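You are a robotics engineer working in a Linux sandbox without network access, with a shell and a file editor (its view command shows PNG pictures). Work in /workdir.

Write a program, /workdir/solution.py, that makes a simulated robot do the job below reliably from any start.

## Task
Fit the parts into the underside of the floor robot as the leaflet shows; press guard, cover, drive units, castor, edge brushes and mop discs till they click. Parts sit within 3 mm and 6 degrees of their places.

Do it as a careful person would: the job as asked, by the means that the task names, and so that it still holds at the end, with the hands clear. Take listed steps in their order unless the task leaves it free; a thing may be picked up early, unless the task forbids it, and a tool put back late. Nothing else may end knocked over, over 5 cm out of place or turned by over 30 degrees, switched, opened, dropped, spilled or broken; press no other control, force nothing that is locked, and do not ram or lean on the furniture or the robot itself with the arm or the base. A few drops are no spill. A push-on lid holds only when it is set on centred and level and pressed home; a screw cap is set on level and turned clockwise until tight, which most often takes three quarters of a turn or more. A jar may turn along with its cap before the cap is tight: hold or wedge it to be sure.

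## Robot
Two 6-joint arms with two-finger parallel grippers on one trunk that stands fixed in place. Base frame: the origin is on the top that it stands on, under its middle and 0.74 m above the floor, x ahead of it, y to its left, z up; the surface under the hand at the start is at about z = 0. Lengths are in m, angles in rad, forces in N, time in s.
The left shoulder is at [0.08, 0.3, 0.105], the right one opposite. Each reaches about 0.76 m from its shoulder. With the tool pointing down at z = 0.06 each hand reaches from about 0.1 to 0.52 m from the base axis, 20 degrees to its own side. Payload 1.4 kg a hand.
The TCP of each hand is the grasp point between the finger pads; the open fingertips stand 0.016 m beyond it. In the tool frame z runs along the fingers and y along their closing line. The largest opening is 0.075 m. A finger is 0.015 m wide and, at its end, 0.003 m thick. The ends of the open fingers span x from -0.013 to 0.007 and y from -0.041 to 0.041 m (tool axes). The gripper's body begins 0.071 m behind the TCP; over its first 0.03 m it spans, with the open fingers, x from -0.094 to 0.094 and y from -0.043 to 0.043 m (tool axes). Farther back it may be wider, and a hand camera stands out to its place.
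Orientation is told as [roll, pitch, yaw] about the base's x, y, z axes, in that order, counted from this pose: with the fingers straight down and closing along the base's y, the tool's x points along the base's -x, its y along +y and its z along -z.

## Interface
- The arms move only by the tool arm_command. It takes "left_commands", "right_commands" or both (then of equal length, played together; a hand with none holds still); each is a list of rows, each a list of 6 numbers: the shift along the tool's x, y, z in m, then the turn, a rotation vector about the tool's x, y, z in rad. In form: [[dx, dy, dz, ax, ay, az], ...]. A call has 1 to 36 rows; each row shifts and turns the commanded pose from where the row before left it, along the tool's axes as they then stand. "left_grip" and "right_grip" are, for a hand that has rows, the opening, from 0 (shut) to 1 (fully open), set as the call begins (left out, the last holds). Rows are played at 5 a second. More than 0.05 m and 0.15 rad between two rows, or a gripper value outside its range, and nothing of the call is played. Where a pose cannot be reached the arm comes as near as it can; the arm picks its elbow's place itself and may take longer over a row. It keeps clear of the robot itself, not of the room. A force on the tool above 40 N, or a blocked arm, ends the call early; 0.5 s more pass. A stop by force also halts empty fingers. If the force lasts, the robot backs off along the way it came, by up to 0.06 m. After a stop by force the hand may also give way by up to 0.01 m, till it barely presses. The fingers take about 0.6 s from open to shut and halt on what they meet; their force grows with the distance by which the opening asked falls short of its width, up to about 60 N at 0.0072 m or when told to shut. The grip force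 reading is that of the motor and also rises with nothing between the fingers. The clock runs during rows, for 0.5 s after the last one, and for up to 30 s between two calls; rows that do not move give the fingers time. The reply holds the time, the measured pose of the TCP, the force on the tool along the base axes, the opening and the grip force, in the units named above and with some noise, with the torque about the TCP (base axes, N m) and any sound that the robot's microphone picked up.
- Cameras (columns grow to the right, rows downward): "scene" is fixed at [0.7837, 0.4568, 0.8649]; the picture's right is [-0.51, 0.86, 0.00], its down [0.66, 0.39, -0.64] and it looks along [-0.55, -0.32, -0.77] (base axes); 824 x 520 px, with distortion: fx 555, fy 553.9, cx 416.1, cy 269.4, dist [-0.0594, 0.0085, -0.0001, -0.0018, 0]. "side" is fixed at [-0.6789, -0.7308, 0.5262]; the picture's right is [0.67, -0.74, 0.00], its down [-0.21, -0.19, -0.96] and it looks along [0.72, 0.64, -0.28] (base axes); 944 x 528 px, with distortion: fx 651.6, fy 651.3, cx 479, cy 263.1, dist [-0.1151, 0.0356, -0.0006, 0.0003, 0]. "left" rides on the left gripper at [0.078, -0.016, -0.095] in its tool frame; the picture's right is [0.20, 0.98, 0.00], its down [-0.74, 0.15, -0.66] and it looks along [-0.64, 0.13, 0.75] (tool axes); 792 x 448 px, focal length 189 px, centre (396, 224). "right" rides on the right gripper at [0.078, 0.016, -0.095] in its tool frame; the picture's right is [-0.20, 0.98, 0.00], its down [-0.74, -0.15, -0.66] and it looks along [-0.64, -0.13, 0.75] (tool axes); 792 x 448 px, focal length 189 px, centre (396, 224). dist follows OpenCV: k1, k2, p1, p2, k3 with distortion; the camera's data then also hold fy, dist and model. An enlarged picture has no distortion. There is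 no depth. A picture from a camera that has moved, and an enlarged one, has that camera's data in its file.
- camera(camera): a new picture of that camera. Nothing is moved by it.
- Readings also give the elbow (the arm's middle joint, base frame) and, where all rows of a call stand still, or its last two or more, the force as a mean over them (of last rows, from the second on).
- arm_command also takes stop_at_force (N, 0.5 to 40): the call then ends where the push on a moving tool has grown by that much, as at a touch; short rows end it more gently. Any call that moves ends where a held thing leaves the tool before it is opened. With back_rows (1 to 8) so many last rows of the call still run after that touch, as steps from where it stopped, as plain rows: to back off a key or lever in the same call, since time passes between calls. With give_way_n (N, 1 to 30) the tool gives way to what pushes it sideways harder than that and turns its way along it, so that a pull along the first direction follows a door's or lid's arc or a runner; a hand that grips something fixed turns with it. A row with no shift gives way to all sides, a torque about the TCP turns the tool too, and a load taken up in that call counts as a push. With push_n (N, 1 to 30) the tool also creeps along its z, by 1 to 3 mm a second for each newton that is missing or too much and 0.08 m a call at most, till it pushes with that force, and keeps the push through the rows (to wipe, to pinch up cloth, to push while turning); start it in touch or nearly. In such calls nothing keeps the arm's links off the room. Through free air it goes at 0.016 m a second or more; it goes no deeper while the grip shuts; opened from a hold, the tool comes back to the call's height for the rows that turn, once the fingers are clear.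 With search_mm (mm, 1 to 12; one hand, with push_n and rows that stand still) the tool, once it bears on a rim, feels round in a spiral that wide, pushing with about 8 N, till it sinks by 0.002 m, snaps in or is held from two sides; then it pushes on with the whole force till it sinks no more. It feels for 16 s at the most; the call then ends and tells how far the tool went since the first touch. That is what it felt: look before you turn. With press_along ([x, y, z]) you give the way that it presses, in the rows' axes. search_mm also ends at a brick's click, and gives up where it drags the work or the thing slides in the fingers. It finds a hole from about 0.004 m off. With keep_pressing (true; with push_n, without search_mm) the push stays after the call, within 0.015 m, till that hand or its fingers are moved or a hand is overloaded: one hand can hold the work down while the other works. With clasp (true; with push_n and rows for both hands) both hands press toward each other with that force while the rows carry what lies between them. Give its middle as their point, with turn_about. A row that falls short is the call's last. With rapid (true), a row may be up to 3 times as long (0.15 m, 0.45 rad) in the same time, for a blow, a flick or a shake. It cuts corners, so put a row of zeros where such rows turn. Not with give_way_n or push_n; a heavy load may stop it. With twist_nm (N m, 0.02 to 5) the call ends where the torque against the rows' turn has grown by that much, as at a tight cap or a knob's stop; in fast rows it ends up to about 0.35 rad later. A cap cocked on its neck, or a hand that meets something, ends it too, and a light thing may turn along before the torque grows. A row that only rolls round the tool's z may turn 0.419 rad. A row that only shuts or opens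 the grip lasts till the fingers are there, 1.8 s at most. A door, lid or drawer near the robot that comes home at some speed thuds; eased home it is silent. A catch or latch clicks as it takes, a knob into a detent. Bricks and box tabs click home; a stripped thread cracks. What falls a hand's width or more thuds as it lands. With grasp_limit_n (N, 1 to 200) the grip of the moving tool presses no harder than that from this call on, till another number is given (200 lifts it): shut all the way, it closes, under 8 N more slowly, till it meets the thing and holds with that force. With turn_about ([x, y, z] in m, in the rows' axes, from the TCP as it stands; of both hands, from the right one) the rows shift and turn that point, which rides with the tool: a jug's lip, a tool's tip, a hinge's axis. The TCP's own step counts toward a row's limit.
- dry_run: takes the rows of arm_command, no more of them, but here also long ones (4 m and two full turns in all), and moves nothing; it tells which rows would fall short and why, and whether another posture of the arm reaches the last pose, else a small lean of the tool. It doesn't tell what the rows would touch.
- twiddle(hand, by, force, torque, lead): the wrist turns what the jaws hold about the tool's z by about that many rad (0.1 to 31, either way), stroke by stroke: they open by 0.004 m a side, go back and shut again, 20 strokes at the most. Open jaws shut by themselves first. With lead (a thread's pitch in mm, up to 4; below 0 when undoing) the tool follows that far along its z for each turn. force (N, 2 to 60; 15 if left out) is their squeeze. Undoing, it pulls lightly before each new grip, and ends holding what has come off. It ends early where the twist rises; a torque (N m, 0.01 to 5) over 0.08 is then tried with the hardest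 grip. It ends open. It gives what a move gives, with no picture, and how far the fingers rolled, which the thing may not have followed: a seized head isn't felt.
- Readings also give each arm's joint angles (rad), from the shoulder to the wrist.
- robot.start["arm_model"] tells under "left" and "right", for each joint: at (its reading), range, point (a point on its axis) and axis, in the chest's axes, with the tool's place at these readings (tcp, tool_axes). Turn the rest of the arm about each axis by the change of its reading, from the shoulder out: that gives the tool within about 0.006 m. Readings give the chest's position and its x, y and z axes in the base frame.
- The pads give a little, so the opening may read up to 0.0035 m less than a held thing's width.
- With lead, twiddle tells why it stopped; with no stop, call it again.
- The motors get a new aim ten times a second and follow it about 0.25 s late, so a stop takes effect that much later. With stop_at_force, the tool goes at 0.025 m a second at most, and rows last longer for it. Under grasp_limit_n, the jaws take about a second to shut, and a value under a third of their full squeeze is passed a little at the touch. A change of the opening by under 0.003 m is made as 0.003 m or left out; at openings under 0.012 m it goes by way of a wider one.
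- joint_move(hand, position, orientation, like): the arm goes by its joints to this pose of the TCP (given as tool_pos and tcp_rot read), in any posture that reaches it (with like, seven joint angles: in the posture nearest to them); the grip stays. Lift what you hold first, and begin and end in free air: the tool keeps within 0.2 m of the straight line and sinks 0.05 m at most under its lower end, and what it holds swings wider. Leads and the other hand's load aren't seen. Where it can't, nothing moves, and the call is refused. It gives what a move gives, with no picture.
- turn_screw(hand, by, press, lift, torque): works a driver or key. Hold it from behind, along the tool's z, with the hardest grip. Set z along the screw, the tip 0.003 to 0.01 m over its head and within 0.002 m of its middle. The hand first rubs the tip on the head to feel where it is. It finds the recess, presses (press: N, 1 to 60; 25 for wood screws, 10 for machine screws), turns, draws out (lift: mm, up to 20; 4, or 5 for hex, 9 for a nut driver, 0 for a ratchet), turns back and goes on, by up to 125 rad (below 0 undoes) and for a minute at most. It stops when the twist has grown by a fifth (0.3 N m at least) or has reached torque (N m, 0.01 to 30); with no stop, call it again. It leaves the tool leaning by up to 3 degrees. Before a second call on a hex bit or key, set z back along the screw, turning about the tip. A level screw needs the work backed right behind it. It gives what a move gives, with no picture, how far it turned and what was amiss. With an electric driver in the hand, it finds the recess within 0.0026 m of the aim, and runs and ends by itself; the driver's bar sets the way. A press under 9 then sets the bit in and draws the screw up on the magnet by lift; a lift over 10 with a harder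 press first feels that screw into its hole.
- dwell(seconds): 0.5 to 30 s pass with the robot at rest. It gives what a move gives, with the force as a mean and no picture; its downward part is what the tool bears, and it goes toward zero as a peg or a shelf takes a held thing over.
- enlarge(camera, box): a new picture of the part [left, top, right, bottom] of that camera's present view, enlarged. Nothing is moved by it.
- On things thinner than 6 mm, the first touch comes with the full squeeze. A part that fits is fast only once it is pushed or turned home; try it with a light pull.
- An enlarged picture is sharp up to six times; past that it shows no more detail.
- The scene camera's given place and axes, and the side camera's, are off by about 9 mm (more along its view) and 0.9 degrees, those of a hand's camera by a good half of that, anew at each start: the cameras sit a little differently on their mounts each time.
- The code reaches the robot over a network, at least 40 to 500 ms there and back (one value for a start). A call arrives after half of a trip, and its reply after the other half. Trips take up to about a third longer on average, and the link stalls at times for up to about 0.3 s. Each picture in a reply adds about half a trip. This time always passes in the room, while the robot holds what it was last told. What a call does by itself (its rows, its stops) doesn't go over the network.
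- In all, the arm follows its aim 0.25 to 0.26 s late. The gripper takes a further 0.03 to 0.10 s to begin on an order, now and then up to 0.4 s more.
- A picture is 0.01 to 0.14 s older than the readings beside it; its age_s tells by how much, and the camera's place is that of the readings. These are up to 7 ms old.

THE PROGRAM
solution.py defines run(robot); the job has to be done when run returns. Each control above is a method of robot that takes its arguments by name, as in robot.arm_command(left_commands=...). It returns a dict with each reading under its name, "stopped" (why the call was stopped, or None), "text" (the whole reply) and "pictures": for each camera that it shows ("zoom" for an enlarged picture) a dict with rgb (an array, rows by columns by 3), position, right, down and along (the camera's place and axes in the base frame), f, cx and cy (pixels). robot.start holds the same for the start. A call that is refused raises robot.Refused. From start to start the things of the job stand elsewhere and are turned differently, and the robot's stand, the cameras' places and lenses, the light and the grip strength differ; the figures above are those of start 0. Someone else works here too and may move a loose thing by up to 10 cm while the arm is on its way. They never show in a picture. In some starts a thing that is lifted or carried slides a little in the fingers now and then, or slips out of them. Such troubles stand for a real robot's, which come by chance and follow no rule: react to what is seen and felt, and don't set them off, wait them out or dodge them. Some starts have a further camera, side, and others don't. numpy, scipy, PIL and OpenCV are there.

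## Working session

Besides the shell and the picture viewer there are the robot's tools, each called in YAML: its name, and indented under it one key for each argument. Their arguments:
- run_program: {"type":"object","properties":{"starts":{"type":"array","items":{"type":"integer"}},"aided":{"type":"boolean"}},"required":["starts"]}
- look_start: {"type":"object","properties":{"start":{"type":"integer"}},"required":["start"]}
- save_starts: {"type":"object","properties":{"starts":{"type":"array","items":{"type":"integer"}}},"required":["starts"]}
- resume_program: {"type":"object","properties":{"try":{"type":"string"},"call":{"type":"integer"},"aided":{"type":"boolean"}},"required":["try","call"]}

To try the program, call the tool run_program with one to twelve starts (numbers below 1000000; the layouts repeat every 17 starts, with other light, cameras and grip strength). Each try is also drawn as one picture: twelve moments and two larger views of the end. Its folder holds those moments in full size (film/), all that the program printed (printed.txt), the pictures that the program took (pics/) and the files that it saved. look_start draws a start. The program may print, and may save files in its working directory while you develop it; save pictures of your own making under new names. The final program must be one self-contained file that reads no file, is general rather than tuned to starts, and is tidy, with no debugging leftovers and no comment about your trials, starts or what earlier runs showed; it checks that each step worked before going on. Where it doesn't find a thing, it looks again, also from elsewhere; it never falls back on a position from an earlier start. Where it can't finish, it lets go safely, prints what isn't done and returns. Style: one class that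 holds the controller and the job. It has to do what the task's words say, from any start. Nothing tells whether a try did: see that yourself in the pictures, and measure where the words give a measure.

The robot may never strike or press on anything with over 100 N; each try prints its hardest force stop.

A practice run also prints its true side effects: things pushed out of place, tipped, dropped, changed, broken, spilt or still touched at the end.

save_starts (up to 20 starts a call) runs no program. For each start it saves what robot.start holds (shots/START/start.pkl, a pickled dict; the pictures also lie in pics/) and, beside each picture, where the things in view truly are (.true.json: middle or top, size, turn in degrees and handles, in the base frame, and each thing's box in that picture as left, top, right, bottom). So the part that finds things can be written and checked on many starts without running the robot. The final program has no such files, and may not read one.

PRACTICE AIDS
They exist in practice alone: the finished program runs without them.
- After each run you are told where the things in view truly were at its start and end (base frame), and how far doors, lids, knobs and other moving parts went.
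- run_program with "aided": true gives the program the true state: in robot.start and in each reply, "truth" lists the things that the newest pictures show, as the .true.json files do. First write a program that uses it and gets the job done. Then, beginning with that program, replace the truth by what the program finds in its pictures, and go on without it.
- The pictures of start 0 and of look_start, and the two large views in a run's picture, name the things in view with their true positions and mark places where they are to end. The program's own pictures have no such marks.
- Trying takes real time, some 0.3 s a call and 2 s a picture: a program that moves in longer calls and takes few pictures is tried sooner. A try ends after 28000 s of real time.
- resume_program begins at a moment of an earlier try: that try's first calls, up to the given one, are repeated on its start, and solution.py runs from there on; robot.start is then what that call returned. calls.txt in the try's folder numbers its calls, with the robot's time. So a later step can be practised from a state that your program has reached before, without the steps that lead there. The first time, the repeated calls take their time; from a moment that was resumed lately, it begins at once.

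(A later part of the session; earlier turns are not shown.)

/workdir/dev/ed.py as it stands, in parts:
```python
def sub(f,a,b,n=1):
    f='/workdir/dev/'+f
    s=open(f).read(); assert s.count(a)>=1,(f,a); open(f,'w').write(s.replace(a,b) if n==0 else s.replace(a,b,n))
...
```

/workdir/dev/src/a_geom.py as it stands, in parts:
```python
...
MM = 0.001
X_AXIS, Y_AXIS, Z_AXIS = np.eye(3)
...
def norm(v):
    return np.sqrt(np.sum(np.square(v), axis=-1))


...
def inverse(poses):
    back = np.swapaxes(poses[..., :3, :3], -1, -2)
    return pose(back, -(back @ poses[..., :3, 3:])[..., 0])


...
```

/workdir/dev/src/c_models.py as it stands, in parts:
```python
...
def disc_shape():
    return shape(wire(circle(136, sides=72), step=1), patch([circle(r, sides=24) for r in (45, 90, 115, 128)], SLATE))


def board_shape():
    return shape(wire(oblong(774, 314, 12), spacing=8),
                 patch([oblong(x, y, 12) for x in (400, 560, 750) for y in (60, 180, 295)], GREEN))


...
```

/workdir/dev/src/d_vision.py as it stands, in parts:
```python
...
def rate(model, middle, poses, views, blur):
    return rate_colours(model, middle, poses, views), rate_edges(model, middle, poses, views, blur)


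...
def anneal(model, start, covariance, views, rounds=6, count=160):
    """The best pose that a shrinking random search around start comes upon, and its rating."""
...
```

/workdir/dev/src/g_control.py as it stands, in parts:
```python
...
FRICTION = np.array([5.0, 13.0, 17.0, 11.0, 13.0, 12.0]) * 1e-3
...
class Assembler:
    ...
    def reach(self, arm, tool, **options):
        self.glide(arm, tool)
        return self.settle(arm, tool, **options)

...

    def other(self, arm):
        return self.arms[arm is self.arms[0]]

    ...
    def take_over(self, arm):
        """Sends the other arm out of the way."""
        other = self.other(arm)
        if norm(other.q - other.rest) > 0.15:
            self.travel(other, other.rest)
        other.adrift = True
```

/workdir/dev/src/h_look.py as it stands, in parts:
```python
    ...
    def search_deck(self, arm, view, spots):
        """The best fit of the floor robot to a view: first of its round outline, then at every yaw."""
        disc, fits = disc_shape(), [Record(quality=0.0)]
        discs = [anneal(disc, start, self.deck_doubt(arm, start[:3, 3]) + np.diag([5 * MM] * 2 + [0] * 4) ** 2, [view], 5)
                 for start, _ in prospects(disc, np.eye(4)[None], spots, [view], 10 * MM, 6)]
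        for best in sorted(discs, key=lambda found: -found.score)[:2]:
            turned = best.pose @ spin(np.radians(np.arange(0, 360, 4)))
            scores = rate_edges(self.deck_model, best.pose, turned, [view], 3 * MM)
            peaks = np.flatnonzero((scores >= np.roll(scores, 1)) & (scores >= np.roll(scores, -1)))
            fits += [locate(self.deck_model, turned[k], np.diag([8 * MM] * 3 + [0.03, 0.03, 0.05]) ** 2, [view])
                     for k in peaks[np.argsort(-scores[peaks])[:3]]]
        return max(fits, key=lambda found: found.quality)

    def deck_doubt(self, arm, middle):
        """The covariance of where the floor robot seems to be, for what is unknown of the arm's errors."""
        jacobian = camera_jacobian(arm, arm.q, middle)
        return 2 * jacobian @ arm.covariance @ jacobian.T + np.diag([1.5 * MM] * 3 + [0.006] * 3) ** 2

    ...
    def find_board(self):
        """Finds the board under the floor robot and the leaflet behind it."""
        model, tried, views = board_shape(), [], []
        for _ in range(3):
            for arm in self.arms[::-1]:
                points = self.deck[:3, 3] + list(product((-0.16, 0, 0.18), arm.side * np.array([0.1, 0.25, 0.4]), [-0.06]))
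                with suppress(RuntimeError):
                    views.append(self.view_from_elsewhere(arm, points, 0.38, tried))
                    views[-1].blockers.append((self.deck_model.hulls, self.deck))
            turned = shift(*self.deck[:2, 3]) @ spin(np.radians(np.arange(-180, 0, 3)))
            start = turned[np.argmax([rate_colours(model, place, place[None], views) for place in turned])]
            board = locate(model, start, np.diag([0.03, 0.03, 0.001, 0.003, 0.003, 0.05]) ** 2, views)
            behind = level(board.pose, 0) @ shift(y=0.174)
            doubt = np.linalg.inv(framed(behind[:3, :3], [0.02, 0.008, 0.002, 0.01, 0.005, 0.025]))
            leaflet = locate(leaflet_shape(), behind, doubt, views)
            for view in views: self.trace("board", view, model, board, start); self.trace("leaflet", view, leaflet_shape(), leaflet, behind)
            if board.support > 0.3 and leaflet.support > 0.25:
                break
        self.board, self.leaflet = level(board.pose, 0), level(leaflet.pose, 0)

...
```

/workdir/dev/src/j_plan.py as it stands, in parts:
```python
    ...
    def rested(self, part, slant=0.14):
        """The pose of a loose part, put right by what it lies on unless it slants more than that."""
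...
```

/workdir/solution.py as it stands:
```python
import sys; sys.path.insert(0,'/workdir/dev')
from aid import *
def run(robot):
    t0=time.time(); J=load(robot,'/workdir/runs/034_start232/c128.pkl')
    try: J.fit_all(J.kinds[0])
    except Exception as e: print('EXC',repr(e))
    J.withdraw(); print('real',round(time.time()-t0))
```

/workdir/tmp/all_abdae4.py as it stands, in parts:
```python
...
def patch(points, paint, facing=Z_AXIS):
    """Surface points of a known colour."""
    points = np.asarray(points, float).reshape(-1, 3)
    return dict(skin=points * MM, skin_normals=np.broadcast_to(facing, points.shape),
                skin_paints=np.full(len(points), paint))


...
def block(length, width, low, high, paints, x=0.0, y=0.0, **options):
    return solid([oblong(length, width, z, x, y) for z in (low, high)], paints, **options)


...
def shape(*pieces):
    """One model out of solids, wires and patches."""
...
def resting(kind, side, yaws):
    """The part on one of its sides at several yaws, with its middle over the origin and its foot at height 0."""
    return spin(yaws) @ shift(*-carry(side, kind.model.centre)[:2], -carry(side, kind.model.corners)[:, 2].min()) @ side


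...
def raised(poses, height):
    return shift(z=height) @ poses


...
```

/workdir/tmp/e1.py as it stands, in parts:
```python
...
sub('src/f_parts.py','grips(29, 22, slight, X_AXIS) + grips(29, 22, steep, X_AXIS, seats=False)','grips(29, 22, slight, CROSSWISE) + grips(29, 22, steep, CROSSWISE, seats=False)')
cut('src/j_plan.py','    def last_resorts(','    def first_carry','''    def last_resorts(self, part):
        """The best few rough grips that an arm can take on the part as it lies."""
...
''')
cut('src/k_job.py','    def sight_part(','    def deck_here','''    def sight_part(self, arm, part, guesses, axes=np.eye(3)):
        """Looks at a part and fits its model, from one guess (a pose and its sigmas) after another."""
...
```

```bash
cd /workdir; cat dev/build.py; python dev/build.py tmp/sol.py; awk 'length>120{print FILENAME":"FNR": "$0}' tmp/sol.py; cat dev/src/a_geom*
```

```text
"""concatenates dev/src into a self-contained solution, without the trace calls"""
import ast,glob,sys
src=''.join(open(f).read() for f in sorted(glob.glob('/workdir/dev/src/*.py')))
src=src[:src.index('\n    def trace(self')]
lines=src.split('\n'); drop=set()
def is_trace(n): return isinstance(n,ast.Expr) and isinstance(n.value,ast.Call) and getattr(n.value.func,'attr','')=='trace' and getattr(n.value.func.value,'id','')=='self'
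for n in ast.walk(ast.parse(src)):
    if is_trace(n) or (isinstance(n,(ast.For,ast.If)) and all(is_trace(b) for b in n.body) and not n.orelse): drop|=set(range(n.lineno-1,n.end_lineno))
out='\n'.join(l for i,l in enumerate(lines) if i not in drop).rstrip()+'\n\n\ndef run(robot):\n    Assembler(robot).run()\n'
ast.parse(out); assert 'self.trace' not in out
open(sys.argv[1] if len(sys.argv)>1 else '/workdir/solution.py','w').write(out); print(out.count('\n'),'lines')
1980 lines
tmp/sol.py:302:     return shape(block(70.4, 36.6, 0, 32, NAVY, bevel=1.0), patch(label + [0, 0, 32], PRINT), patch(label, NAVY, -Z_AXIS))
tmp/sol.py:546:         scores = np.array([np.prod(rate(model, middle @ stance, places @ stance, views, blur), 0) for stance in stances])
tmp/sol.py:1076:             aim = arm.q + np.where(way != 0, move + way * np.clip(lead * way, FRICTION, 2 * FRICTION + 0.01), 0.6 * lead)
tmp/sol.py:1267:         discs = [anneal(disc, start, self.deck_doubt(arm, start[:3, 3]) + np.diag([5 * MM] * 2 + [0] * 4) ** 2, [view], 5)
tmp/sol.py:1307:                 points = self.deck[:3, 3] + list(product((-0.16, 0, 0.18), arm.side * np.array([0.1, 0.25, 0.4]), [-0.06]))
tmp/sol.py:1441:             vacant = [part for part in missing if part.kind is find.kind and all(part is not other for other, _ in pairs)]
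tmp/sol.py:1516:             stances = np.concatenate([stances, *(resting(kind, side, np.arange(12) * np.pi / 6) for side in kind.fallen)])
tmp/sol.py:1640:             costs = np.arccos(np.clip(-tools[:, 2, 2], -1, 1)) + np.exp(-slack / 0.08) + 0.2 * (norm(arm.q - arm.rest) < 0.15)
tmp/sol.py:1641:             options += [(cost, arm, tool, tip) for cost, tool, tip, spare in zip(costs, tools, tips, slack) if spare > 0.02]
tmp/sol.py:1675:         guesses = [(part.pose, sigmas), (self.rested(part, 0.35), sigmas * [3, 3, 1, 1, 1, 3]), (part.pose, 2.5 * sigmas)]
tmp/sol.py:1802:             self.reach(arm, raised(seen, height) @ inverse(arm.held), tolerance=tolerance, pivot=arm.held[:3, 3], tries=4)
tmp/sol.py:1862:         if part.clicked or (norm(miss[:3]) < 2.3 * MM and norm(miss[3:5]) < 0.07 and (not kind.clicks or part.presses > 1)):
tmp/sol.py:1932:         arm = min(self.arms, key=lambda arm: abs(self.deck[1, 3] - 0.3 * arm.side) + 0.2 * (norm(arm.q - arm.rest) < 0.15))
"""Fits thirteen parts into the underside of a floor robot, in the order of its leaflet.

Everything is located by fitting edge models to enlarged pictures. The hand cameras are
calibrated against the fingers and the floor robot, so that each pick and each insertion
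is steered by what one picture shows of both the part and its place.
"""
from contextlib import suppress
from itertools import product
from types import SimpleNamespace as Record

import cv2
import numpy as np
from scipy.optimize import least_squares
from scipy.sparse.csgraph import dijkstra
from scipy.spatial.transform import Rotation

MM = 0.001
X_AXIS, Y_AXIS, Z_AXIS = np.eye(3)
TOOL_DOWN = np.diag([-1.0, 1.0, -1.0])


# ---------------------------------------------------------------- poses

def norm(v):
    return np.sqrt(np.sum(np.square(v), axis=-1))


def unit(v):
    return v / (norm(v)[..., None] + 1e-12)


def cross(a, b):
    a, b = np.asarray(a), np.asarray(b)
    return a[..., [1, 2, 0]] * b[..., [2, 0, 1]] - a[..., [2, 0, 1]] * b[..., [1, 2, 0]]


def rot(vector):
    """Rotation matrices of one or many rotation vectors."""
    return Rotation.from_rotvec(np.reshape(vector, (-1, 3))).as_matrix().reshape(np.shape(vector) + (3,))


def rotvec(matrix):
    return Rotation.from_matrix(matrix).as_rotvec()


def pose(rotation=np.eye(3), position=(0.0, 0.0, 0.0)):
    """One or many 4 x 4 poses."""
    rotation, position = np.asarray(rotation), np.asarray(position)
    out = np.zeros(np.broadcast_shapes(rotation.shape[:-2], position.shape[:-1]) + (4, 4))
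    out[..., :3, :3], out[..., :3, 3], out[..., 3, 3] = rotation, position, 1.0
    return out


def shift(x=0.0, y=0.0, z=0.0):
    return pose(position=(x, y, z))


def spin(angle, axis=Z_AXIS):
    return pose(rot(np.multiply.outer(angle, axis)))


def inverse(poses):
    back = np.swapaxes(poses[..., :3, :3], -1, -2)
    return pose(back, -(back @ poses[..., :3, 3:])[..., 0])


def carry(poses, points):
    """Points (n x 3, or one) moved by one or many poses."""
    points = np.asarray(points, float)
    if points.ndim == 1:
        return poses[..., :3, :3] @ points + poses[..., :3, 3]
    return points @ np.swapaxes(poses[..., :3, :3], -1, -2) + poses[..., None, :3, 3]


def nudge(poses, step, pivot=np.zeros(3)):
    """Poses shifted by step[:3] and turned by step[3:], along outer axes, about an own point."""
    step = np.asarray(step, float)
    turned = rot(step[..., 3:]) @ poses[..., :3, :3]
    return pose(turned, carry(poses, pivot) + step[..., :3] - turned @ pivot)


def gap(start, end, pivot=np.zeros(3)):
    """The step that nudges start into end."""
    turn = rotvec(end[..., :3, :3] @ np.swapaxes(start[..., :3, :3], -1, -2))
    return np.concatenate([carry(end, pivot) - carry(start, pivot), turn], axis=-1)


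def framed(rotation, sigmas):
    """Information matrix of six standard deviations that are given along other axes."""
    axes = np.kron(np.eye(2), rotation)
    return axes @ np.diag(np.asarray(sigmas, float) ** -2) @ axes.T
```

```bash
cd /workdir/dev; cat > e.py <<'EOF'
from ed import *
sub('src/a_geom.py','''Everything is located by fitting edge models to enlarged pictures. The hand cameras are
calibrated against the fingers and the floor robot, so that each pick and each insertion
is steered by what one picture shows of both the part and its place.''','''Everything is located by fitting edge models to enlarged pictures of the hand cameras. Each arm
first learns its own errors from views of the floor robot; each pick and each insertion is then
steered by close views of the part and its place. Parts that lie on their side or within reach
of the wrong arm are set down on a free spot and taken anew.''')
sub('src/c_models.py','''    return shape(block(70.4, 36.6, 0, 32, NAVY, bevel=1.0), patch(label + [0, 0, 32], PRINT), patch(label, NAVY, -Z_AXIS))''',
'''    return shape(block(70.4, 36.6, 0, 32, NAVY, bevel=1.0),
                 patch(label + [0, 0, 32], PRINT), patch(label, NAVY, -Z_AXIS))''')
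sub('src/d_vision.py','''        scores = np.array([np.prod(rate(model, middle @ stance, places @ stance, views, blur), 0) for stance in stances])''',
'''        scores = np.prod([rate(model, middle @ stance, places @ stance, views, blur) for stance in stances], 1)''')
sub('src/g_control.py','''            aim = arm.q + np.where(way != 0, move + way * np.clip(lead * way, FRICTION, 2 * FRICTION + 0.01), 0.6 * lead)''',
'''            loose = way * np.clip(lead * way, FRICTION, 2 * FRICTION + 0.01)
            aim = arm.q + np.where(way != 0, move + loose, 0.6 * lead)''')
sub('src/g_control.py','''    def other(self, arm):''','''    def parked(self, arm):
        return norm(arm.q - arm.rest) < 0.15

    def other(self, arm):''')
sub('src/g_control.py','''        if norm(other.q - other.rest) > 0.15:''','''        if not self.parked(other):''')
sub('src/h_look.py','''        disc, fits = disc_shape(), [Record(quality=0.0)]
        discs = [anneal(disc, start, self.deck_doubt(arm, start[:3, 3]) + np.diag([5 * MM] * 2 + [0] * 4) ** 2, [view], 5)''',
'''        disc, fits, grid = disc_shape(), [Record(quality=0.0)], np.diag([5 * MM] * 2 + [0] * 4) ** 2
        discs = [anneal(disc, start, self.deck_doubt(arm, start[:3, 3]) + grid, [view], 5)''')
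sub('src/h_look.py','''        model, tried, views = board_shape(), [], []
''','''        model, tried, views = board_shape(), [], []
        half = np.array(list(product((-0.16, 0, 0.18), (0.1, 0.25, 0.4), [-0.06])))
''')
sub('src/h_look.py','''self.deck[:3, 3] + list(product((-0.16, 0, 0.18), arm.side * np.array([0.1, 0.25, 0.4]), [-0.06]))''','''self.deck[:3, 3] + half * [1, arm.side, 1]''')
sub('src/i_search.py','''            vacant = [part for part in missing if part.kind is find.kind and all(part is not other for other, _ in pairs)]''',
'''            vacant = [part for part in missing if part.kind is find.kind and all(part is not p for p, _ in pairs)]''')
sub('src/j_plan.py','''            stances = np.concatenate([stances, *(resting(kind, side, np.arange(12) * np.pi / 6) for side in kind.fallen)])''',
'''            stances = np.vstack([stances, *(resting(kind, side, np.arange(12) * np.pi / 6) for side in kind.fallen)])''')
sub('src/j_plan.py','''np.exp(-slack / 0.08) + 0.2 * (norm(arm.q - arm.rest) < 0.15)
            options += [(cost, arm, tool, tip) for cost, tool, tip, spare in zip(costs, tools, tips, slack) if spare > 0.02]''',
'''np.exp(-slack / 0.08) + 0.2 * self.parked(arm)
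            options += [(costs[k], arm, tools[k], tips[k]) for k in np.flatnonzero(slack > 0.02)]''')
sub('src/k_job.py','''        guesses = [(part.pose, sigmas), (self.rested(part, 0.35), sigmas * [3, 3, 1, 1, 1, 3]), (part.pose, 2.5 * sigmas)]''',
'''        guesses = [(part.pose, sigmas), (self.rested(part, 0.35), sigmas * [3, 3, 1, 1, 1, 3]),
                   (part.pose, 2.5 * sigmas)]''')
sub('src/k_job.py','''            self.reach(arm, raised(seen, height) @ inverse(arm.held), tolerance=tolerance, pivot=arm.held[:3, 3], tries=4)''',
'''            self.reach(arm, raised(seen, height) @ inverse(arm.held),
                       tolerance=tolerance, pivot=arm.held[:3, 3], tries=4)''')
sub('src/k_job.py','''        if part.clicked or (norm(miss[:3]) < 2.3 * MM and norm(miss[3:5]) < 0.07 and (not kind.clicks or part.presses > 1)):''',
'''        in_place = norm(miss[:3]) < 2.3 * MM and norm(miss[3:5]) < 0.07
        if part.clicked or (in_place and (not kind.clicks or part.presses > 1)):''')
sub('src/k_job.py','''0.2 * (norm(arm.q - arm.rest) < 0.15))''','''0.2 * self.parked(arm))''')
EOF
python e.py; cd ..; python dev/chk.py; python dev/build.py; python dev/chk.py solution.py; awk 'length>120{print FILENAME":"FNR": "$0}' solution.py
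```

```text
unknown attrs set() unused {'misfit', 'section', 'Assembler'} lines 2006 long 0
1990 lines
unknown attrs set() unused {'section', 'run', 'misfit'} lines 1990 long 0
```

run_program:
  starts: [238,239,240,241,242,243,244,245,246,247,248,249]

```text
start 238: the program ran to its end; ended at 1439 s after 728 calls; force stops 0; side effects: none; picture: runs/036_start238/film.png
truly, at the start (base frame, m): floor robot middle [0.343, 0.17, 0.049], turned -90.0 degrees; brush roller middle [0.455, 0.416, 0.028], turned 101.0 degrees; battery pack middle [0.292, 0.421, 0.028], turned 178.0 degrees; dust box middle [0.33, -0.04, 0.029], turned -90.0 degrees; filter cassette middle [0.485, -0.18, 0.022], turned -17.0 degrees; roller guard middle [0.375, 0.44, 0.019], turned -90.0 degrees; battery cover middle [0.195, 0.39, 0.018], turned 149.0 degrees; drive unit middle [0.435, -0.02, 0.039], turned -90.0 degrees; edge brush middle [0.287, 0.5, 0.023], turned -90.0 degrees; mop disc middle [0.144, -0.072, 0.011], turned -118.0 degrees; drive unit middle [0.427, -0.09, 0.026], turned 44.0 degrees; edge brush middle [0.207, 0.534, 0.023], turned -81.0 degrees; mop disc middle [0.256, -0.038, 0.023], turned -6.0 degrees; ball castor middle [0.382, -0.191, 0.026], turned -141.0 degrees; floor robot board middle [0.335, 0.17, 0.006], turned -90.0 degrees; floor robot leaflet middle [0.612, 0.173, 0.133], turned -91.0 degrees
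truly, at the end (base frame, m): floor robot middle [0.343, 0.17, 0.049], turned -90.0 degrees; brush roller middle [0.341, 0.17, 0.076], turned -90.0 degrees; battery pack middle [0.411, 0.17, 0.066], turned -90.0 degrees; dust box middle [0.264, 0.171, 0.067], turned -90.0 degrees; filter cassette middle [0.264, 0.17, 0.084], turned 90.0 degrees; roller guard middle [0.341, 0.17, 0.081], turned 90.0 degrees; battery cover middle [0.411, 0.17, 0.08], turned 90.0 degrees; drive unit middle [0.339, 0.278, 0.077], turned -90.0 degrees; edge brush middle [0.424, 0.094, 0.085], turned -166.0 degrees; mop disc middle [0.261, 0.101, 0.085], turned -29.0 degrees; drive unit middle [0.339, 0.062, 0.077], turned 90.0 degrees; edge brush middle [0.422, 0.248, 0.085], turned -35.0 degrees; mop disc middle [0.261, 0.239, 0.085], turned 22.0 degrees; ball castor middle [0.459, 0.17, 0.073], turned -2.0 degrees; floor robot board middle [0.335, 0.17, 0.006], turned -90.0 degrees
All parts are fitted.

start 239: the program ran to its end; ended at 1806 s after 881 calls; force stops 0; side effects: none; picture: runs/036_start239/film.png
truly, at the start (base frame, m): floor robot middle [0.337, -0.132, 0.049], turned -91.0 degrees; brush roller middle [0.5, 0.19, 0.025], turned -109.0 degrees; battery pack middle [0.297, 0.083, 0.028], turned -91.0 degrees; dust box middle [0.334, -0.329, 0.029], turned -179.0 degrees; filter cassette middle [0.454, -0.394, 0.022], turned -27.0 degrees; roller guard middle [0.373, 0.137, 0.019], turned -91.0 degrees; battery cover middle [0.167, 0.085, 0.017], turned 18.0 degrees; drive unit middle [0.426, -0.324, 0.039], turned -91.0 degrees; edge brush middle [0.293, 0.221, 0.023], turned -118.0 degrees; mop disc middle [0.223, -0.467, 0.023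], turned -178.0 degrees; drive unit middle [0.495, -0.511, 0.024], turned -9.0 degrees; edge brush middle [0.186, 0.249, 0.023], turned 122.0 degrees; mop disc middle [0.137, -0.443, 0.011], turned 72.0 degrees; ball castor middle [0.309, -0.425, 0.026], turned 59.0 degrees; floor robot board middle [0.329, -0.132, 0.006], turned -91.0 degrees
truly, at the end (base frame, m): floor robot middle [0.337, -0.132, 0.049], turned -91.0 degrees; brush roller middle [0.335, -0.132, 0.076], turned -91.0 degrees; battery pack middle [0.405, -0.134, 0.066], turned -91.0 degrees; dust box middle [0.256, -0.132, 0.067], turned -91.0 degrees; filter cassette middle [0.256, -0.132, 0.084], turned 89.0 degrees; roller guard middle [0.335, -0.132, 0.081], turned -91.0 degrees; battery cover middle [0.405, -0.133, 0.08], turned -91.0 degrees; drive unit middle [0.332, -0.24, 0.077], turned -91.0 degrees; edge brush middle [0.419, -0.057, 0.085], turned -17.0 degrees; mop disc middle [0.254, -0.2, 0.085], turned -106.0 degrees; drive unit middle [0.334, -0.024, 0.077], turned -90.0 degrees; edge brush middle [0.426, -0.221, 0.085], turned 60.0 degrees; mop disc middle [0.256, -0.062, 0.085], turned 116.0 degrees; ball castor middle [0.453, -0.134, 0.073], turned 172.0 degrees
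Trying again: the drive unit is not held as it should be.
Trying again: the fingers do not get around the drive unit.
Trying again: the castor is not where it was.
All parts are fitted.

start 240: the program ran to its end; ended at 1861 s after 872 calls; force stops 0; side effects: none; picture: runs/036_start240/film.png
truly, at the start (base frame, m): floor robot middle [0.342, -0.017, 0.049], turned 95.0 degrees; brush roller middle [0.45, 0.24, 0.028], turned -90.0 degrees; battery pack middle [0.3, 0.185, 0.028], turned -90.0 degrees; dust box middle [0.33, -0.24, 0.029], turned -90.0 degrees; filter cassette middle [0.428, -0.411, 0.022], turned -55.0 degrees; roller guard middle [0.375, 0.24, 0.019], turned -90.0 degrees; battery cover middle [0.03, 0.135, 0.006], turned -140.0 degrees; drive unit middle [0.435, -0.22, 0.039], turned -90.0 degrees; edge brush middle [0.287, 0.27, 0.023], turned -4.0 degrees; mop disc middle [0.182, -0.225, 0.023], turned -99.0 degrees; drive unit middle [0.414, -0.292, 0.026], turned 30.0 degrees; edge brush middle [0.195, 0.346, 0.023], turned 104.0 degrees; mop disc middle [0.213, -0.342, 0.023], turned -123.0 degrees; ball castor middle [0.326, -0.503, 0.014], turned 74.0 degrees; floor robot board middle [0.335, -0.03, 0.006], turned -90.0 degrees; floor robot leaflet middle [0.605, -0.03, 0.133], turned -90.0 degrees
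truly, at the end (base frame, m): floor robot middle [0.342, -0.017, 0.049], turned 95.0 degrees; brush roller middle [0.343, -0.016, 0.076], turned 94.0 degrees; battery pack middle [0.274, -0.022, 0.066], turned -85.0 degrees; dust box middle [0.421, -0.011, 0.067], turned -86.0 degrees; filter cassette middle [0.422, -0.011, 0.084], turned 95.0 degrees; roller guard middle [0.344, -0.017, 0.081], turned -86.0 degrees; battery cover middle [0.274, -0.022, 0.08], turned -85.0 degrees; drive unit middle [0.355, -0.124, 0.077], turned -86.0 degrees; edge brush middle [0.246, 0.056, 0.085], turned -59.0 degrees; mop disc middle [0.429, -0.079, 0.085], turned -151.0 degrees; drive unit middle [0.337, 0.091, 0.077], turned -85.0 degrees; edge brush middle [0.273, -0.109, 0.085], turned 80.0 degrees; mop disc middle [0.418, 0.058, 0.085], turned 44.0 degrees; ball castor middle [0.226, -0.026, 0.073], turned 3.0 degrees
Trying again: the floor robot is not where it was.
Trying again: the floor robot is not where it was.
All parts are fitted.

start 241: the program ran to its end; ended at 1673 s after 756 calls; force stops 0; side effects: none; picture: runs/036_start241/film.png
truly, at the start (base frame, m): floor robot middle [0.343, 0.17, 0.049], turned -90.0 degrees; brush roller middle [0.505, 0.442, 0.025], turned -155.0 degrees; battery pack middle [0.3, 0.385, 0.028], turned -90.0 degrees; dust box middle [0.33, -0.04, 0.029], turned -90.0 degrees; filter cassette middle [0.345, -0.147, 0.022], turned -157.0 degrees; roller guard middle [0.375, 0.44, 0.019], turned -90.0 degrees; battery cover middle [0.207, 0.362, 0.018], turned -163.0 degrees; drive unit middle [0.435, -0.02, 0.039], turned -90.0 degrees; edge brush middle [0.306, 0.521, 0.023], turned 83.0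 degrees; mop disc middle [0.199, -0.17, 0.023], turned 79.0 degrees; drive unit middle [0.414, -0.218, 0.026], turned -94.0 degrees; edge brush middle [0.187, 0.51, 0.023], turned -169.0 degrees; mop disc middle [0.123, -0.046, 0.011], turned 61.0 degrees; ball castor middle [0.487, -0.131, 0.026], turned 67.0 degrees; floor robot board middle [0.335, 0.17, 0.006], turned -90.0 degrees; floor robot leaflet middle [0.605, 0.17, 0.133], turned -90.0 degrees
truly, at the end (base frame, m): floor robot middle [0.343, 0.17, 0.049], turned -90.0 degrees; brush roller middle [0.341, 0.17, 0.076], turned -90.0 degrees; battery pack middle [0.41, 0.171, 0.066], turned -90.0 degrees; dust box middle [0.263, 0.17, 0.067], turned -90.0 degrees; filter cassette middle [0.264, 0.171, 0.084], turned -90.0 degrees; roller guard middle [0.341, 0.17, 0.081], turned -90.0 degrees; battery cover middle [0.411, 0.17, 0.08], turned -90.0 degrees; drive unit middle [0.339, 0.062, 0.077], turned -90.0 degrees; edge brush middle [0.43, 0.08, 0.085], turned 34.0 degrees; mop disc middle [0.261, 0.239, 0.085], turned 138.0 degrees; drive unit middle [0.339, 0.278, 0.077], turned -90.0 degrees; edge brush middle [0.43, 0.248, 0.085], turned 36.0 degrees; mop disc middle [0.261, 0.101, 0.085], turned 89.0 degrees; ball castor middle [0.459, 0.17, 0.073], turned 133.0 degrees; floor robot board middle [0.335, 0.17, 0.006], turned -90.0 degrees
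truly, parts that move: teal card box right back ear turns from 90 (shut) to 0 (open) degrees: 0 at the start, 0 to 0 on the way, 0 at the end; teal card box right front ear turns from 90 (shut) to 0 (open) degrees: -0 at the start, -0 to -0 on the way, -0 at the end; teal card box right side turns from 90 (shut) to 0 (open) degrees: 0 at the start, 0 to 0 on the way, 0 at the end
All parts are fitted.

start 242: the program ran to its end; ended at 1607 s after 831 calls; force stops 0; side effects: none; picture: runs/036_start242/film.png
truly, at the start (base frame, m): floor robot middle [0.339, 0.09, 0.049], turned -90.0 degrees; brush roller middle [0.444, 0.361, 0.028], turned -90.0 degrees; battery pack middle [0.295, 0.305, 0.028], turned -90.0 degrees; dust box middle [0.327, -0.12, 0.029], turned -90.0 degrees; filter cassette middle [0.385, -0.209, 0.022], turned -96.0 degrees; roller guard middle [0.367, 0.402, 0.019], turned 86.0 degrees; battery cover middle [0.02, 0.159, 0.006], turned -113.0 degrees; drive unit middle [0.432, -0.099, 0.039], turned -90.0 degrees; edge brush middle [0.286, 0.436, 0.023], turned 77.0 degrees; mop disc middle [0.143, -0.219, 0.011], turned -110.0 degrees; drive unit middle [0.466, -0.151, 0.026], turned 74.0 degrees; edge brush middle [0.175, 0.46, 0.023], turned -58.0 degrees; mop disc middle [0.24, -0.138, 0.023], turned 76.0 degrees; ball castor middle [0.508, -0.345, 0.014], turned -71.0 degrees; floor robot board middle [0.331, 0.09, 0.006], turned -90.0 degrees; floor robot leaflet middle [0.605, 0.07, 0.133], turned -90.0 degrees
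truly, at the end (base frame, m): floor robot middle [0.339, 0.09, 0.049], turned -90.0 degrees; brush roller middle [0.337, 0.091, 0.076], turned -90.0 degrees; battery pack middle [0.406, 0.091, 0.066], turned -90.0 degrees; dust box middle [0.259, 0.09, 0.067], turned -90.0 degrees; filter cassette middle [0.258, 0.089, 0.084], turned -90.0 degrees; roller guard middle [0.337, 0.09, 0.081], turned -90.0 degrees; battery cover middle [0.407, 0.091, 0.08], turned -89.0 degrees; drive unit middle [0.336, -0.018, 0.077], turned -89.0 degrees; edge brush middle [0.421, 0.167, 0.085], turned -1.0 degrees; mop disc middle [0.257, 0.159, 0.085], turned 99.0 degrees; drive unit middle [0.334, 0.198, 0.077], turned 91.0 degrees; edge brush middle [0.428, 0.012, 0.085], turned 135.0 degrees; mop disc middle [0.257, 0.021, 0.085], turned 91.0 degrees; ball castor middle [0.455, 0.091, 0.073], turned -106.0 degrees
All parts are fitted.

start 243: the program ran to its end; ended at 1488 s after 735 calls; force stops 0; side effects: none; picture: runs/036_start243/film.png
truly, at the start (base frame, m): floor robot middle [0.343, -0.23, 0.049], turned -90.0 degrees; brush roller middle [0.45, 0.04, 0.028], turned -90.0 degrees; battery pack middle [0.29, 0.014, 0.028], turned 12.0 degrees; dust box middle [0.361, -0.416, 0.029], turned 90.0 degrees; filter cassette middle [0.376, -0.502, 0.022], turned -109.0 degrees; roller guard middle [0.374, 0.078, 0.019], turned 95.0 degrees; battery cover middle [0.165, -0.007, 0.016], turned -17.0 degrees; drive unit middle [0.435, -0.42, 0.039], turned -90.0 degrees; edge brush middle [0.287, 0.1, 0.023], turned -90.0 degrees; mop disc middle [0.128, -0.479, 0.011], turned 54.0 degrees; drive unit middle [0.322, -0.625, 0.026],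 turned -87.0 degrees; edge brush middle [0.136, 0.093, 0.011], turned 149.0 degrees; mop disc middle [0.223, -0.474, 0.023], turned -40.0 degrees; ball castor middle [0.61, -0.57, 0.014], turned -3.0 degrees; floor robot board middle [0.335, -0.23, 0.006], turned -90.0 degrees; floor robot leaflet middle [0.605, -0.23, 0.133], turned -90.0 degrees
truly, at the end (base frame, m): floor robot middle [0.343, -0.23, 0.049], turned -90.0 degrees; brush roller middle [0.341, -0.23, 0.076], turned -90.0 degrees; battery pack middle [0.411, -0.23, 0.066], turned -90.0 degrees; dust box middle [0.263, -0.23, 0.067], turned -90.0 degrees; filter cassette middle [0.263, -0.231, 0.084], turned 90.0 degrees; roller guard middle [0.341, -0.23, 0.081], turned 90.0 degrees; battery cover middle [0.411, -0.23, 0.08], turned -90.0 degrees; drive unit middle [0.339, -0.338, 0.077], turned -90.0 degrees; edge brush middle [0.42, -0.141, 0.085], turned -132.0 degrees; mop disc middle [0.261, -0.161, 0.085], turned 177.0 degrees; drive unit middle [0.339, -0.122, 0.077], turned 90.0 degrees; edge brush middle [0.433, -0.318, 0.085], turned 63.0 degrees; mop disc middle [0.261, -0.299, 0.085], turned 40.0 degrees; ball castor middle [0.459, -0.23, 0.073], turned -5.0 degrees; floor robot board middle [0.335, -0.23, 0.006], turned -90.0 degrees; grey goods tray middle [0.082, -0.53, -0.099], turned -90.0 degrees
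truly, parts that move: teal card box right front ear turns from 90 (shut) to 0 (open) degrees: -0 at the start, -0 to -0 on the way, -0 at the end; teal card box right lid wing turns from 90 (shut) to 0 (open) degrees: 0 at the start, 0 to 0 on the way, 0 at the end; teal card box right side turns from 90 (shut) to 0 (open) degrees: 0 at the start, 0 to 0 on the way, 0 at the end; teal card box right back ear turns from 90 (shut) to 0 (open) degrees: 0 at the start, 0 to 0 on the way, 0 at the end
All parts are fitted.

start 244: the program ran to its end; ended at 1637 s after 836 calls; force stops 0; side effects: none; picture: runs/036_start244/film.png
truly, at the start (base frame, m): floor robot middle [0.342, 0.193, 0.049], turned -90.0 degrees; brush roller middle [0.498, 0.512, 0.026], turned -58.0 degrees; battery pack middle [0.302, 0.43, 0.028], turned 77.0 degrees; dust box middle [0.33, -0.017, 0.029], turned -90.0 degrees; filter cassette middle [0.359, -0.139, 0.022], turned 104.0 degrees; roller guard middle [0.373, 0.463, 0.019], turned -90.0 degrees; battery cover middle [0.133, 0.429, 0.012], turned -26.0 degrees; drive unit middle [0.458, 0.013, 0.026], turned 58.0 degrees; edge brush middle [0.285, 0.523, 0.023], turned -90.0 degrees; mop disc middle [0.141, -0.033, 0.011], turned 106.0 degrees; drive unit middle [0.485, -0.159, 0.026], turned -50.0 degrees; edge brush middle [0.15, 0.54, 0.013], turned 8.0 degrees; mop disc middle [0.165, -0.154, 0.019], turned -110.0 degrees; ball castor middle [0.298, -0.091, 0.026], turned 77.0 degrees
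truly, at the end (base frame, m): floor robot middle [0.342, 0.193, 0.049], turned -90.0 degrees; brush roller middle [0.34, 0.193, 0.076], turned -90.0 degrees; battery pack middle [0.409, 0.194, 0.066], turned 90.0 degrees; dust box middle [0.262, 0.192, 0.067], turned -89.0 degrees; filter cassette middle [0.261, 0.193, 0.084], turned 91.0 degrees; roller guard middle [0.34, 0.193, 0.081], turned -89.0 degrees; battery cover middle [0.41, 0.193, 0.08], turned 91.0 degrees; drive unit middle [0.337, 0.301, 0.077], turned 90.0 degrees; edge brush middle [0.421, 0.116, 0.085], turned -150.0 degrees; mop disc middle [0.26, 0.123, 0.085], turned 33.0 degrees; drive unit middle [0.338, 0.085, 0.077], turned 91.0 degrees; edge brush middle [0.423, 0.285, 0.085], turned -166.0 degrees; mop disc middle [0.259, 0.261, 0.085], turned -39.0 degrees; ball castor middle [0.458, 0.193, 0.073], turned 90.0 degrees; floor robot board middle [0.334, 0.193, 0.006], turned -90.0 degrees
All parts are fitted.

start 245: the program ran to its end; ended at 2058 s after 905 calls; force stops 0; side effects: none; picture: runs/036_start245/film.png
truly, at the start (base frame, m): floor robot middle [0.343, -0.23, 0.049], turned -90.0 degrees; brush roller middle [0.465, 0.099, 0.028], turned -63.0 degrees; battery pack middle [0.3, -0.015, 0.028], turned -90.0 degrees; dust box middle [0.33, -0.44, 0.029], turned -90.0 degrees; filter cassette middle [0.316, -0.626, 0.02], turned 25.0 degrees; roller guard middle [0.375, 0.04, 0.019], turned -90.0 degrees; battery cover middle [0.135, -0.03, 0.012], turned 32.0 degrees; drive unit middle [0.401, -0.436, 0.026], turned -171.0 degrees; edge brush middle [0.287, 0.1, 0.023], turned -90.0 degrees; mop disc middle [0.129, -0.487, 0.011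], turned 80.0 degrees; drive unit middle [0.511, -0.489, 0.022], turned 0.0 degrees; edge brush middle [0.132, 0.119, 0.011], turned -35.0 degrees; mop disc middle [0.224, -0.506, 0.023], turned -47.0 degrees; ball castor middle [0.433, -0.599, 0.026], turned -7.0 degrees; floor robot board middle [0.335, -0.23, 0.006], turned -90.0 degrees; floor robot leaflet middle [0.605, -0.23, 0.133], turned -90.0 degrees
truly, at the end (base frame, m): floor robot middle [0.343, -0.23, 0.049], turned -90.0 degrees; brush roller middle [0.341, -0.23, 0.076], turned -90.0 degrees; battery pack middle [0.411, -0.23, 0.066], turned 90.0 degrees; dust box middle [0.263, -0.23, 0.067], turned 90.0 degrees; filter cassette middle [0.263, -0.231, 0.084], turned -91.0 degrees; roller guard middle [0.341, -0.23, 0.081], turned -90.0 degrees; battery cover middle [0.411, -0.23, 0.08], turned -90.0 degrees; drive unit middle [0.339, -0.338, 0.077], turned 90.0 degrees; edge brush middle [0.419, -0.142, 0.085], turned -120.0 degrees; mop disc middle [0.261, -0.161, 0.085], turned -176.0 degrees; drive unit middle [0.339, -0.122, 0.077], turned 90.0 degrees; edge brush middle [0.42, -0.309, 0.085], turned -126.0 degrees; mop disc middle [0.261, -0.299, 0.085], turned -31.0 degrees; ball castor middle [0.459, -0.23, 0.073], turned -176.0 degrees; floor robot board middle [0.335, -0.23, 0.006], turned -90.0 degrees
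Trying again: the fingers do not get around the drive unit.
All parts are fitted.

start 246: the program ran to its end; ended at 2032 s after 960 calls; force stops 0; side effects: none; picture: runs/036_start246/film.png
truly, at the start (base frame, m): floor robot middle [0.343, -0.13, 0.049], turned -90.0 degrees; brush roller middle [0.486, 0.168, 0.027], turned 127.0 degrees; battery pack middle [0.297, 0.118, 0.028], turned -173.0 degrees; dust box middle [0.33, -0.34, 0.029], turned -90.0 degrees; filter cassette middle [0.338, -0.513, 0.022], turned -16.0 degrees; roller guard middle [0.383, 0.182, 0.019], turned 92.0 degrees; battery cover middle [0.166, 0.137, 0.016], turned 46.0 degrees; drive unit middle [0.42, -0.324, 0.026], turned -8.0 degrees; edge brush middle [0.302, 0.219, 0.023], turned 108.0 degrees; mop disc middle [0.235, -0.335, 0.023], turned -90.0 degrees; drive unit middle [0.336, -0.426, 0.026], turned -6.0 degrees; edge brush middle [0.144, -0.008, 0.013], turned -151.0 degrees; mop disc middle [0.187, -0.412, 0.023], turned 169.0 degrees; ball castor middle [0.452, -0.511, 0.026], turned 104.0 degrees; floor robot board middle [0.335, -0.13, 0.006], turned -90.0 degrees
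truly, at the end (base frame, m): floor robot middle [0.343, -0.13, 0.049], turned -90.0 degrees; brush roller middle [0.341, -0.13, 0.076], turned -90.0 degrees; battery pack middle [0.41, -0.131, 0.066], turned -90.0 degrees; dust box middle [0.263, -0.131, 0.067], turned 90.0 degrees; filter cassette middle [0.262, -0.131, 0.084], turned 90.0 degrees; roller guard middle [0.341, -0.13, 0.081], turned 90.0 degrees; battery cover middle [0.411, -0.13, 0.08], turned 90.0 degrees; drive unit middle [0.339, -0.022, 0.077], turned 90.0 degrees; edge brush middle [0.432, -0.051, 0.085], turned 47.0 degrees; mop disc middle [0.261, -0.199, 0.085], turned -17.0 degrees; drive unit middle [0.339, -0.238, 0.077], turned 90.0 degrees; edge brush middle [0.43, -0.208, 0.085], turned 147.0 degrees; mop disc middle [0.261, -0.061, 0.085], turned -177.0 degrees; ball castor middle [0.459, -0.13, 0.073], turned -135.0 degrees; floor robot board middle [0.335, -0.13, 0.006], turned -90.0 degrees
All parts are fitted.

start 247: the program ran to its end; ended at 1899 s after 815 calls; force stops 0; side effects: none; picture: runs/036_start247/film.png
truly, at the start (base frame, m): floor robot middle [0.343, 0.17, 0.049], turned -90.0 degrees; brush roller middle [0.49, 0.524, 0.027], turned -22.0 degrees; battery pack middle [0.3, 0.385, 0.028], turned -90.0 degrees; dust box middle [0.33, -0.04, 0.029], turned -90.0 degrees; filter cassette middle [0.309, -0.198, 0.022], turned -85.0 degrees; roller guard middle [0.375, 0.44, 0.019], turned -90.0 degrees; battery cover middle [0.163, 0.4, 0.015], turned 68.0 degrees; drive unit middle [0.454, -0.052, 0.026], turned -101.0 degrees; edge brush middle [0.303, 0.558, 0.023], turned -96.0 degrees; mop disc middle [0.235, -0.035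, 0.023], turned -90.0 degrees; drive unit middle [0.388, -0.09, 0.026], turned 177.0 degrees; edge brush middle [0.157, 0.571, 0.014], turned 174.0 degrees; mop disc middle [0.137, -0.031, 0.011], turned 176.0 degrees; ball castor middle [0.458, -0.168, 0.026], turned 176.0 degrees; teal card box right front ear middle [-0.027, 0.363, -0.103], turned to -0.0 degrees (shut 90.0, open 0.0)
truly, at the end (base frame, m): floor robot middle [0.343, 0.17, 0.049], turned -90.0 degrees; brush roller middle [0.341, 0.17, 0.076], turned -90.0 degrees; battery pack middle [0.411, 0.17, 0.066], turned -90.0 degrees; dust box middle [0.263, 0.171, 0.067], turned -90.0 degrees; filter cassette middle [0.264, 0.17, 0.084], turned -90.0 degrees; roller guard middle [0.341, 0.17, 0.081], turned -90.0 degrees; battery cover middle [0.411, 0.17, 0.08], turned 90.0 degrees; drive unit middle [0.339, 0.278, 0.077], turned -90.0 degrees; edge brush middle [0.419, 0.088, 0.085], turned -107.0 degrees; mop disc middle [0.261, 0.101, 0.085], turned -77.0 degrees; drive unit middle [0.339, 0.062, 0.077], turned -91.0 degrees; edge brush middle [0.427, 0.246, 0.085], turned 5.0 degrees; mop disc middle [0.261, 0.239, 0.085], turned 115.0 degrees; ball castor middle [0.459, 0.17, 0.073], turned -63.0 degrees; floor robot board middle [0.335, 0.17, 0.006], turned -90.0 degrees
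truly, parts that move: teal card box right front ear turns from 90 (shut) to 0 (open) degrees: -0 at the start, -0 to -0 on the way, -0 at the end; teal card box right back ear turns from 90 (shut) to 0 (open) degrees: 0 at the start, 0 to 0 on the way, 0 at the end; teal card box right side turns from 90 (shut) to 0 (open) degrees: 0 at the start, 0 to 0 on the way, 0 at the end
Trying again: the left arm was stopped on its way.
Trying again: the left arm was stopped on its way.
All parts are fitted.

start 248: the program ran to its end; ended at 1707 s after 761 calls; force stops 0; side effects: none; picture: runs/036_start248/film.png
truly, at the start (base frame, m): floor robot middle [0.343, -0.23, 0.049], turned -90.0 degrees; brush roller middle [0.45, 0.04, 0.028], turned -90.0 degrees; battery pack middle [0.3, -0.015, 0.028], turned -90.0 degrees; dust box middle [0.33, -0.44, 0.029], turned -90.0 degrees; filter cassette middle [0.344, -0.591, 0.022], turned 16.0 degrees; roller guard middle [0.375, 0.04, 0.019], turned -90.0 degrees; battery cover middle [0.072, -0.111, 0.006], turned -47.0 degrees; drive unit middle [0.435, -0.42, 0.039], turned -90.0 degrees; edge brush middle [0.287, 0.1, 0.023], turned -90.0 degrees; mop disc middle [0.197, -0.445, 0.023], turned -150.0 degrees; drive unit middle [0.429, -0.634, 0.023], turned -90.0 degrees; edge brush middle [0.161, 0.095, 0.016], turned -26.0 degrees; mop disc middle [0.222, -0.544, 0.023], turned -36.0 degrees; ball castor middle [0.486, -0.549, 0.026], turned -127.0 degrees; floor robot board middle [0.335, -0.23, 0.006], turned -90.0 degrees
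truly, at the end (base frame, m): floor robot middle [0.343, -0.23, 0.049], turned -90.0 degrees; brush roller middle [0.341, -0.23, 0.076], turned -90.0 degrees; battery pack middle [0.411, -0.23, 0.066], turned 90.0 degrees; dust box middle [0.263, -0.23, 0.067], turned 90.0 degrees; filter cassette middle [0.262, -0.231, 0.084], turned 90.0 degrees; roller guard middle [0.341, -0.23, 0.081], turned -90.0 degrees; battery cover middle [0.411, -0.23, 0.08], turned -90.0 degrees; drive unit middle [0.339, -0.338, 0.077], turned -89.0 degrees; edge brush middle [0.424, -0.307, 0.085], turned -165.0 degrees; mop disc middle [0.261, -0.161, 0.085], turned -151.0 degrees; drive unit middle [0.339, -0.122, 0.077], turned 90.0 degrees; edge brush middle [0.425, -0.138, 0.085], turned -170.0 degrees; mop disc middle [0.261, -0.299, 0.085], turned -5.0 degrees; ball castor middle [0.459, -0.23, 0.073], turned 138.0 degrees; floor robot board middle [0.335, -0.23, 0.006], turned -90.0 degrees
Trying again: the mop disc is not where it was.
All parts are fitted.

start 249: the program ran to its end; ended at 1439 s after 790 calls; force stops 0; side effects: none; picture: runs/036_start249/film.png
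truly, at the start (base frame, m): floor robot middle [0.343, 0.17, 0.049], turned -90.0 degrees; brush roller middle [0.503, 0.521, 0.025], turned -61.0 degrees; battery pack middle [0.3, 0.385, 0.028], turned -90.0 degrees; dust box middle [0.337, -0.034, 0.029], turned -81.0 degrees; filter cassette middle [0.345, -0.126, 0.022], turned -52.0 degrees; roller guard middle [0.384, 0.447, 0.019], turned -96.0 degrees; battery cover middle [0.13, 0.066, 0.006], turned 81.0 degrees; drive unit middle [0.435, -0.02, 0.039], turned -90.0 degrees; edge brush middle [0.287, 0.5, 0.023], turned -90.0 degrees; mop disc middle [0.167, -0.031, 0.02], turned 116.0 degrees; drive unit middle [0.362, -0.232, 0.024], turned -90.0 degrees; edge brush middle [0.12, 0.46, 0.011], turned -125.0 degrees; mop disc middle [0.2, -0.146, 0.023], turned 126.0 degrees; ball castor middle [0.442, -0.1, 0.026], turned 127.0 degrees; floor robot board middle [0.335, 0.17, 0.006], turned -90.0 degrees; floor robot leaflet middle [0.609, 0.175, 0.133], turned -91.0 degrees
truly, at the end (base frame, m): floor robot middle [0.343, 0.17, 0.049], turned -90.0 degrees; brush roller middle [0.34, 0.17, 0.076], turned -90.0 degrees; battery pack middle [0.411, 0.17, 0.066], turned -90.0 degrees; dust box middle [0.262, 0.17, 0.067], turned -90.0 degrees; filter cassette middle [0.263, 0.17, 0.084], turned -89.0 degrees; roller guard middle [0.341, 0.17, 0.081], turned -90.0 degrees; battery cover middle [0.411, 0.17, 0.08], turned 90.0 degrees; drive unit middle [0.339, 0.278, 0.077], turned -90.0 degrees; edge brush middle [0.422, 0.079, 0.085], turned -31.0 degrees; mop disc middle [0.261, 0.101, 0.085], turned -177.0 degrees; drive unit middle [0.339, 0.062, 0.077], turned -90.0 degrees; edge brush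 middle [0.431, 0.259, 0.085], turned 134.0 degrees; mop disc middle [0.261, 0.239, 0.085], turned -98.0 degrees; ball castor middle [0.459, 0.17, 0.073], turned -139.0 degrees; floor robot board middle [0.335, 0.17, 0.006], turned -90.0 degrees
All parts are fitted.
```

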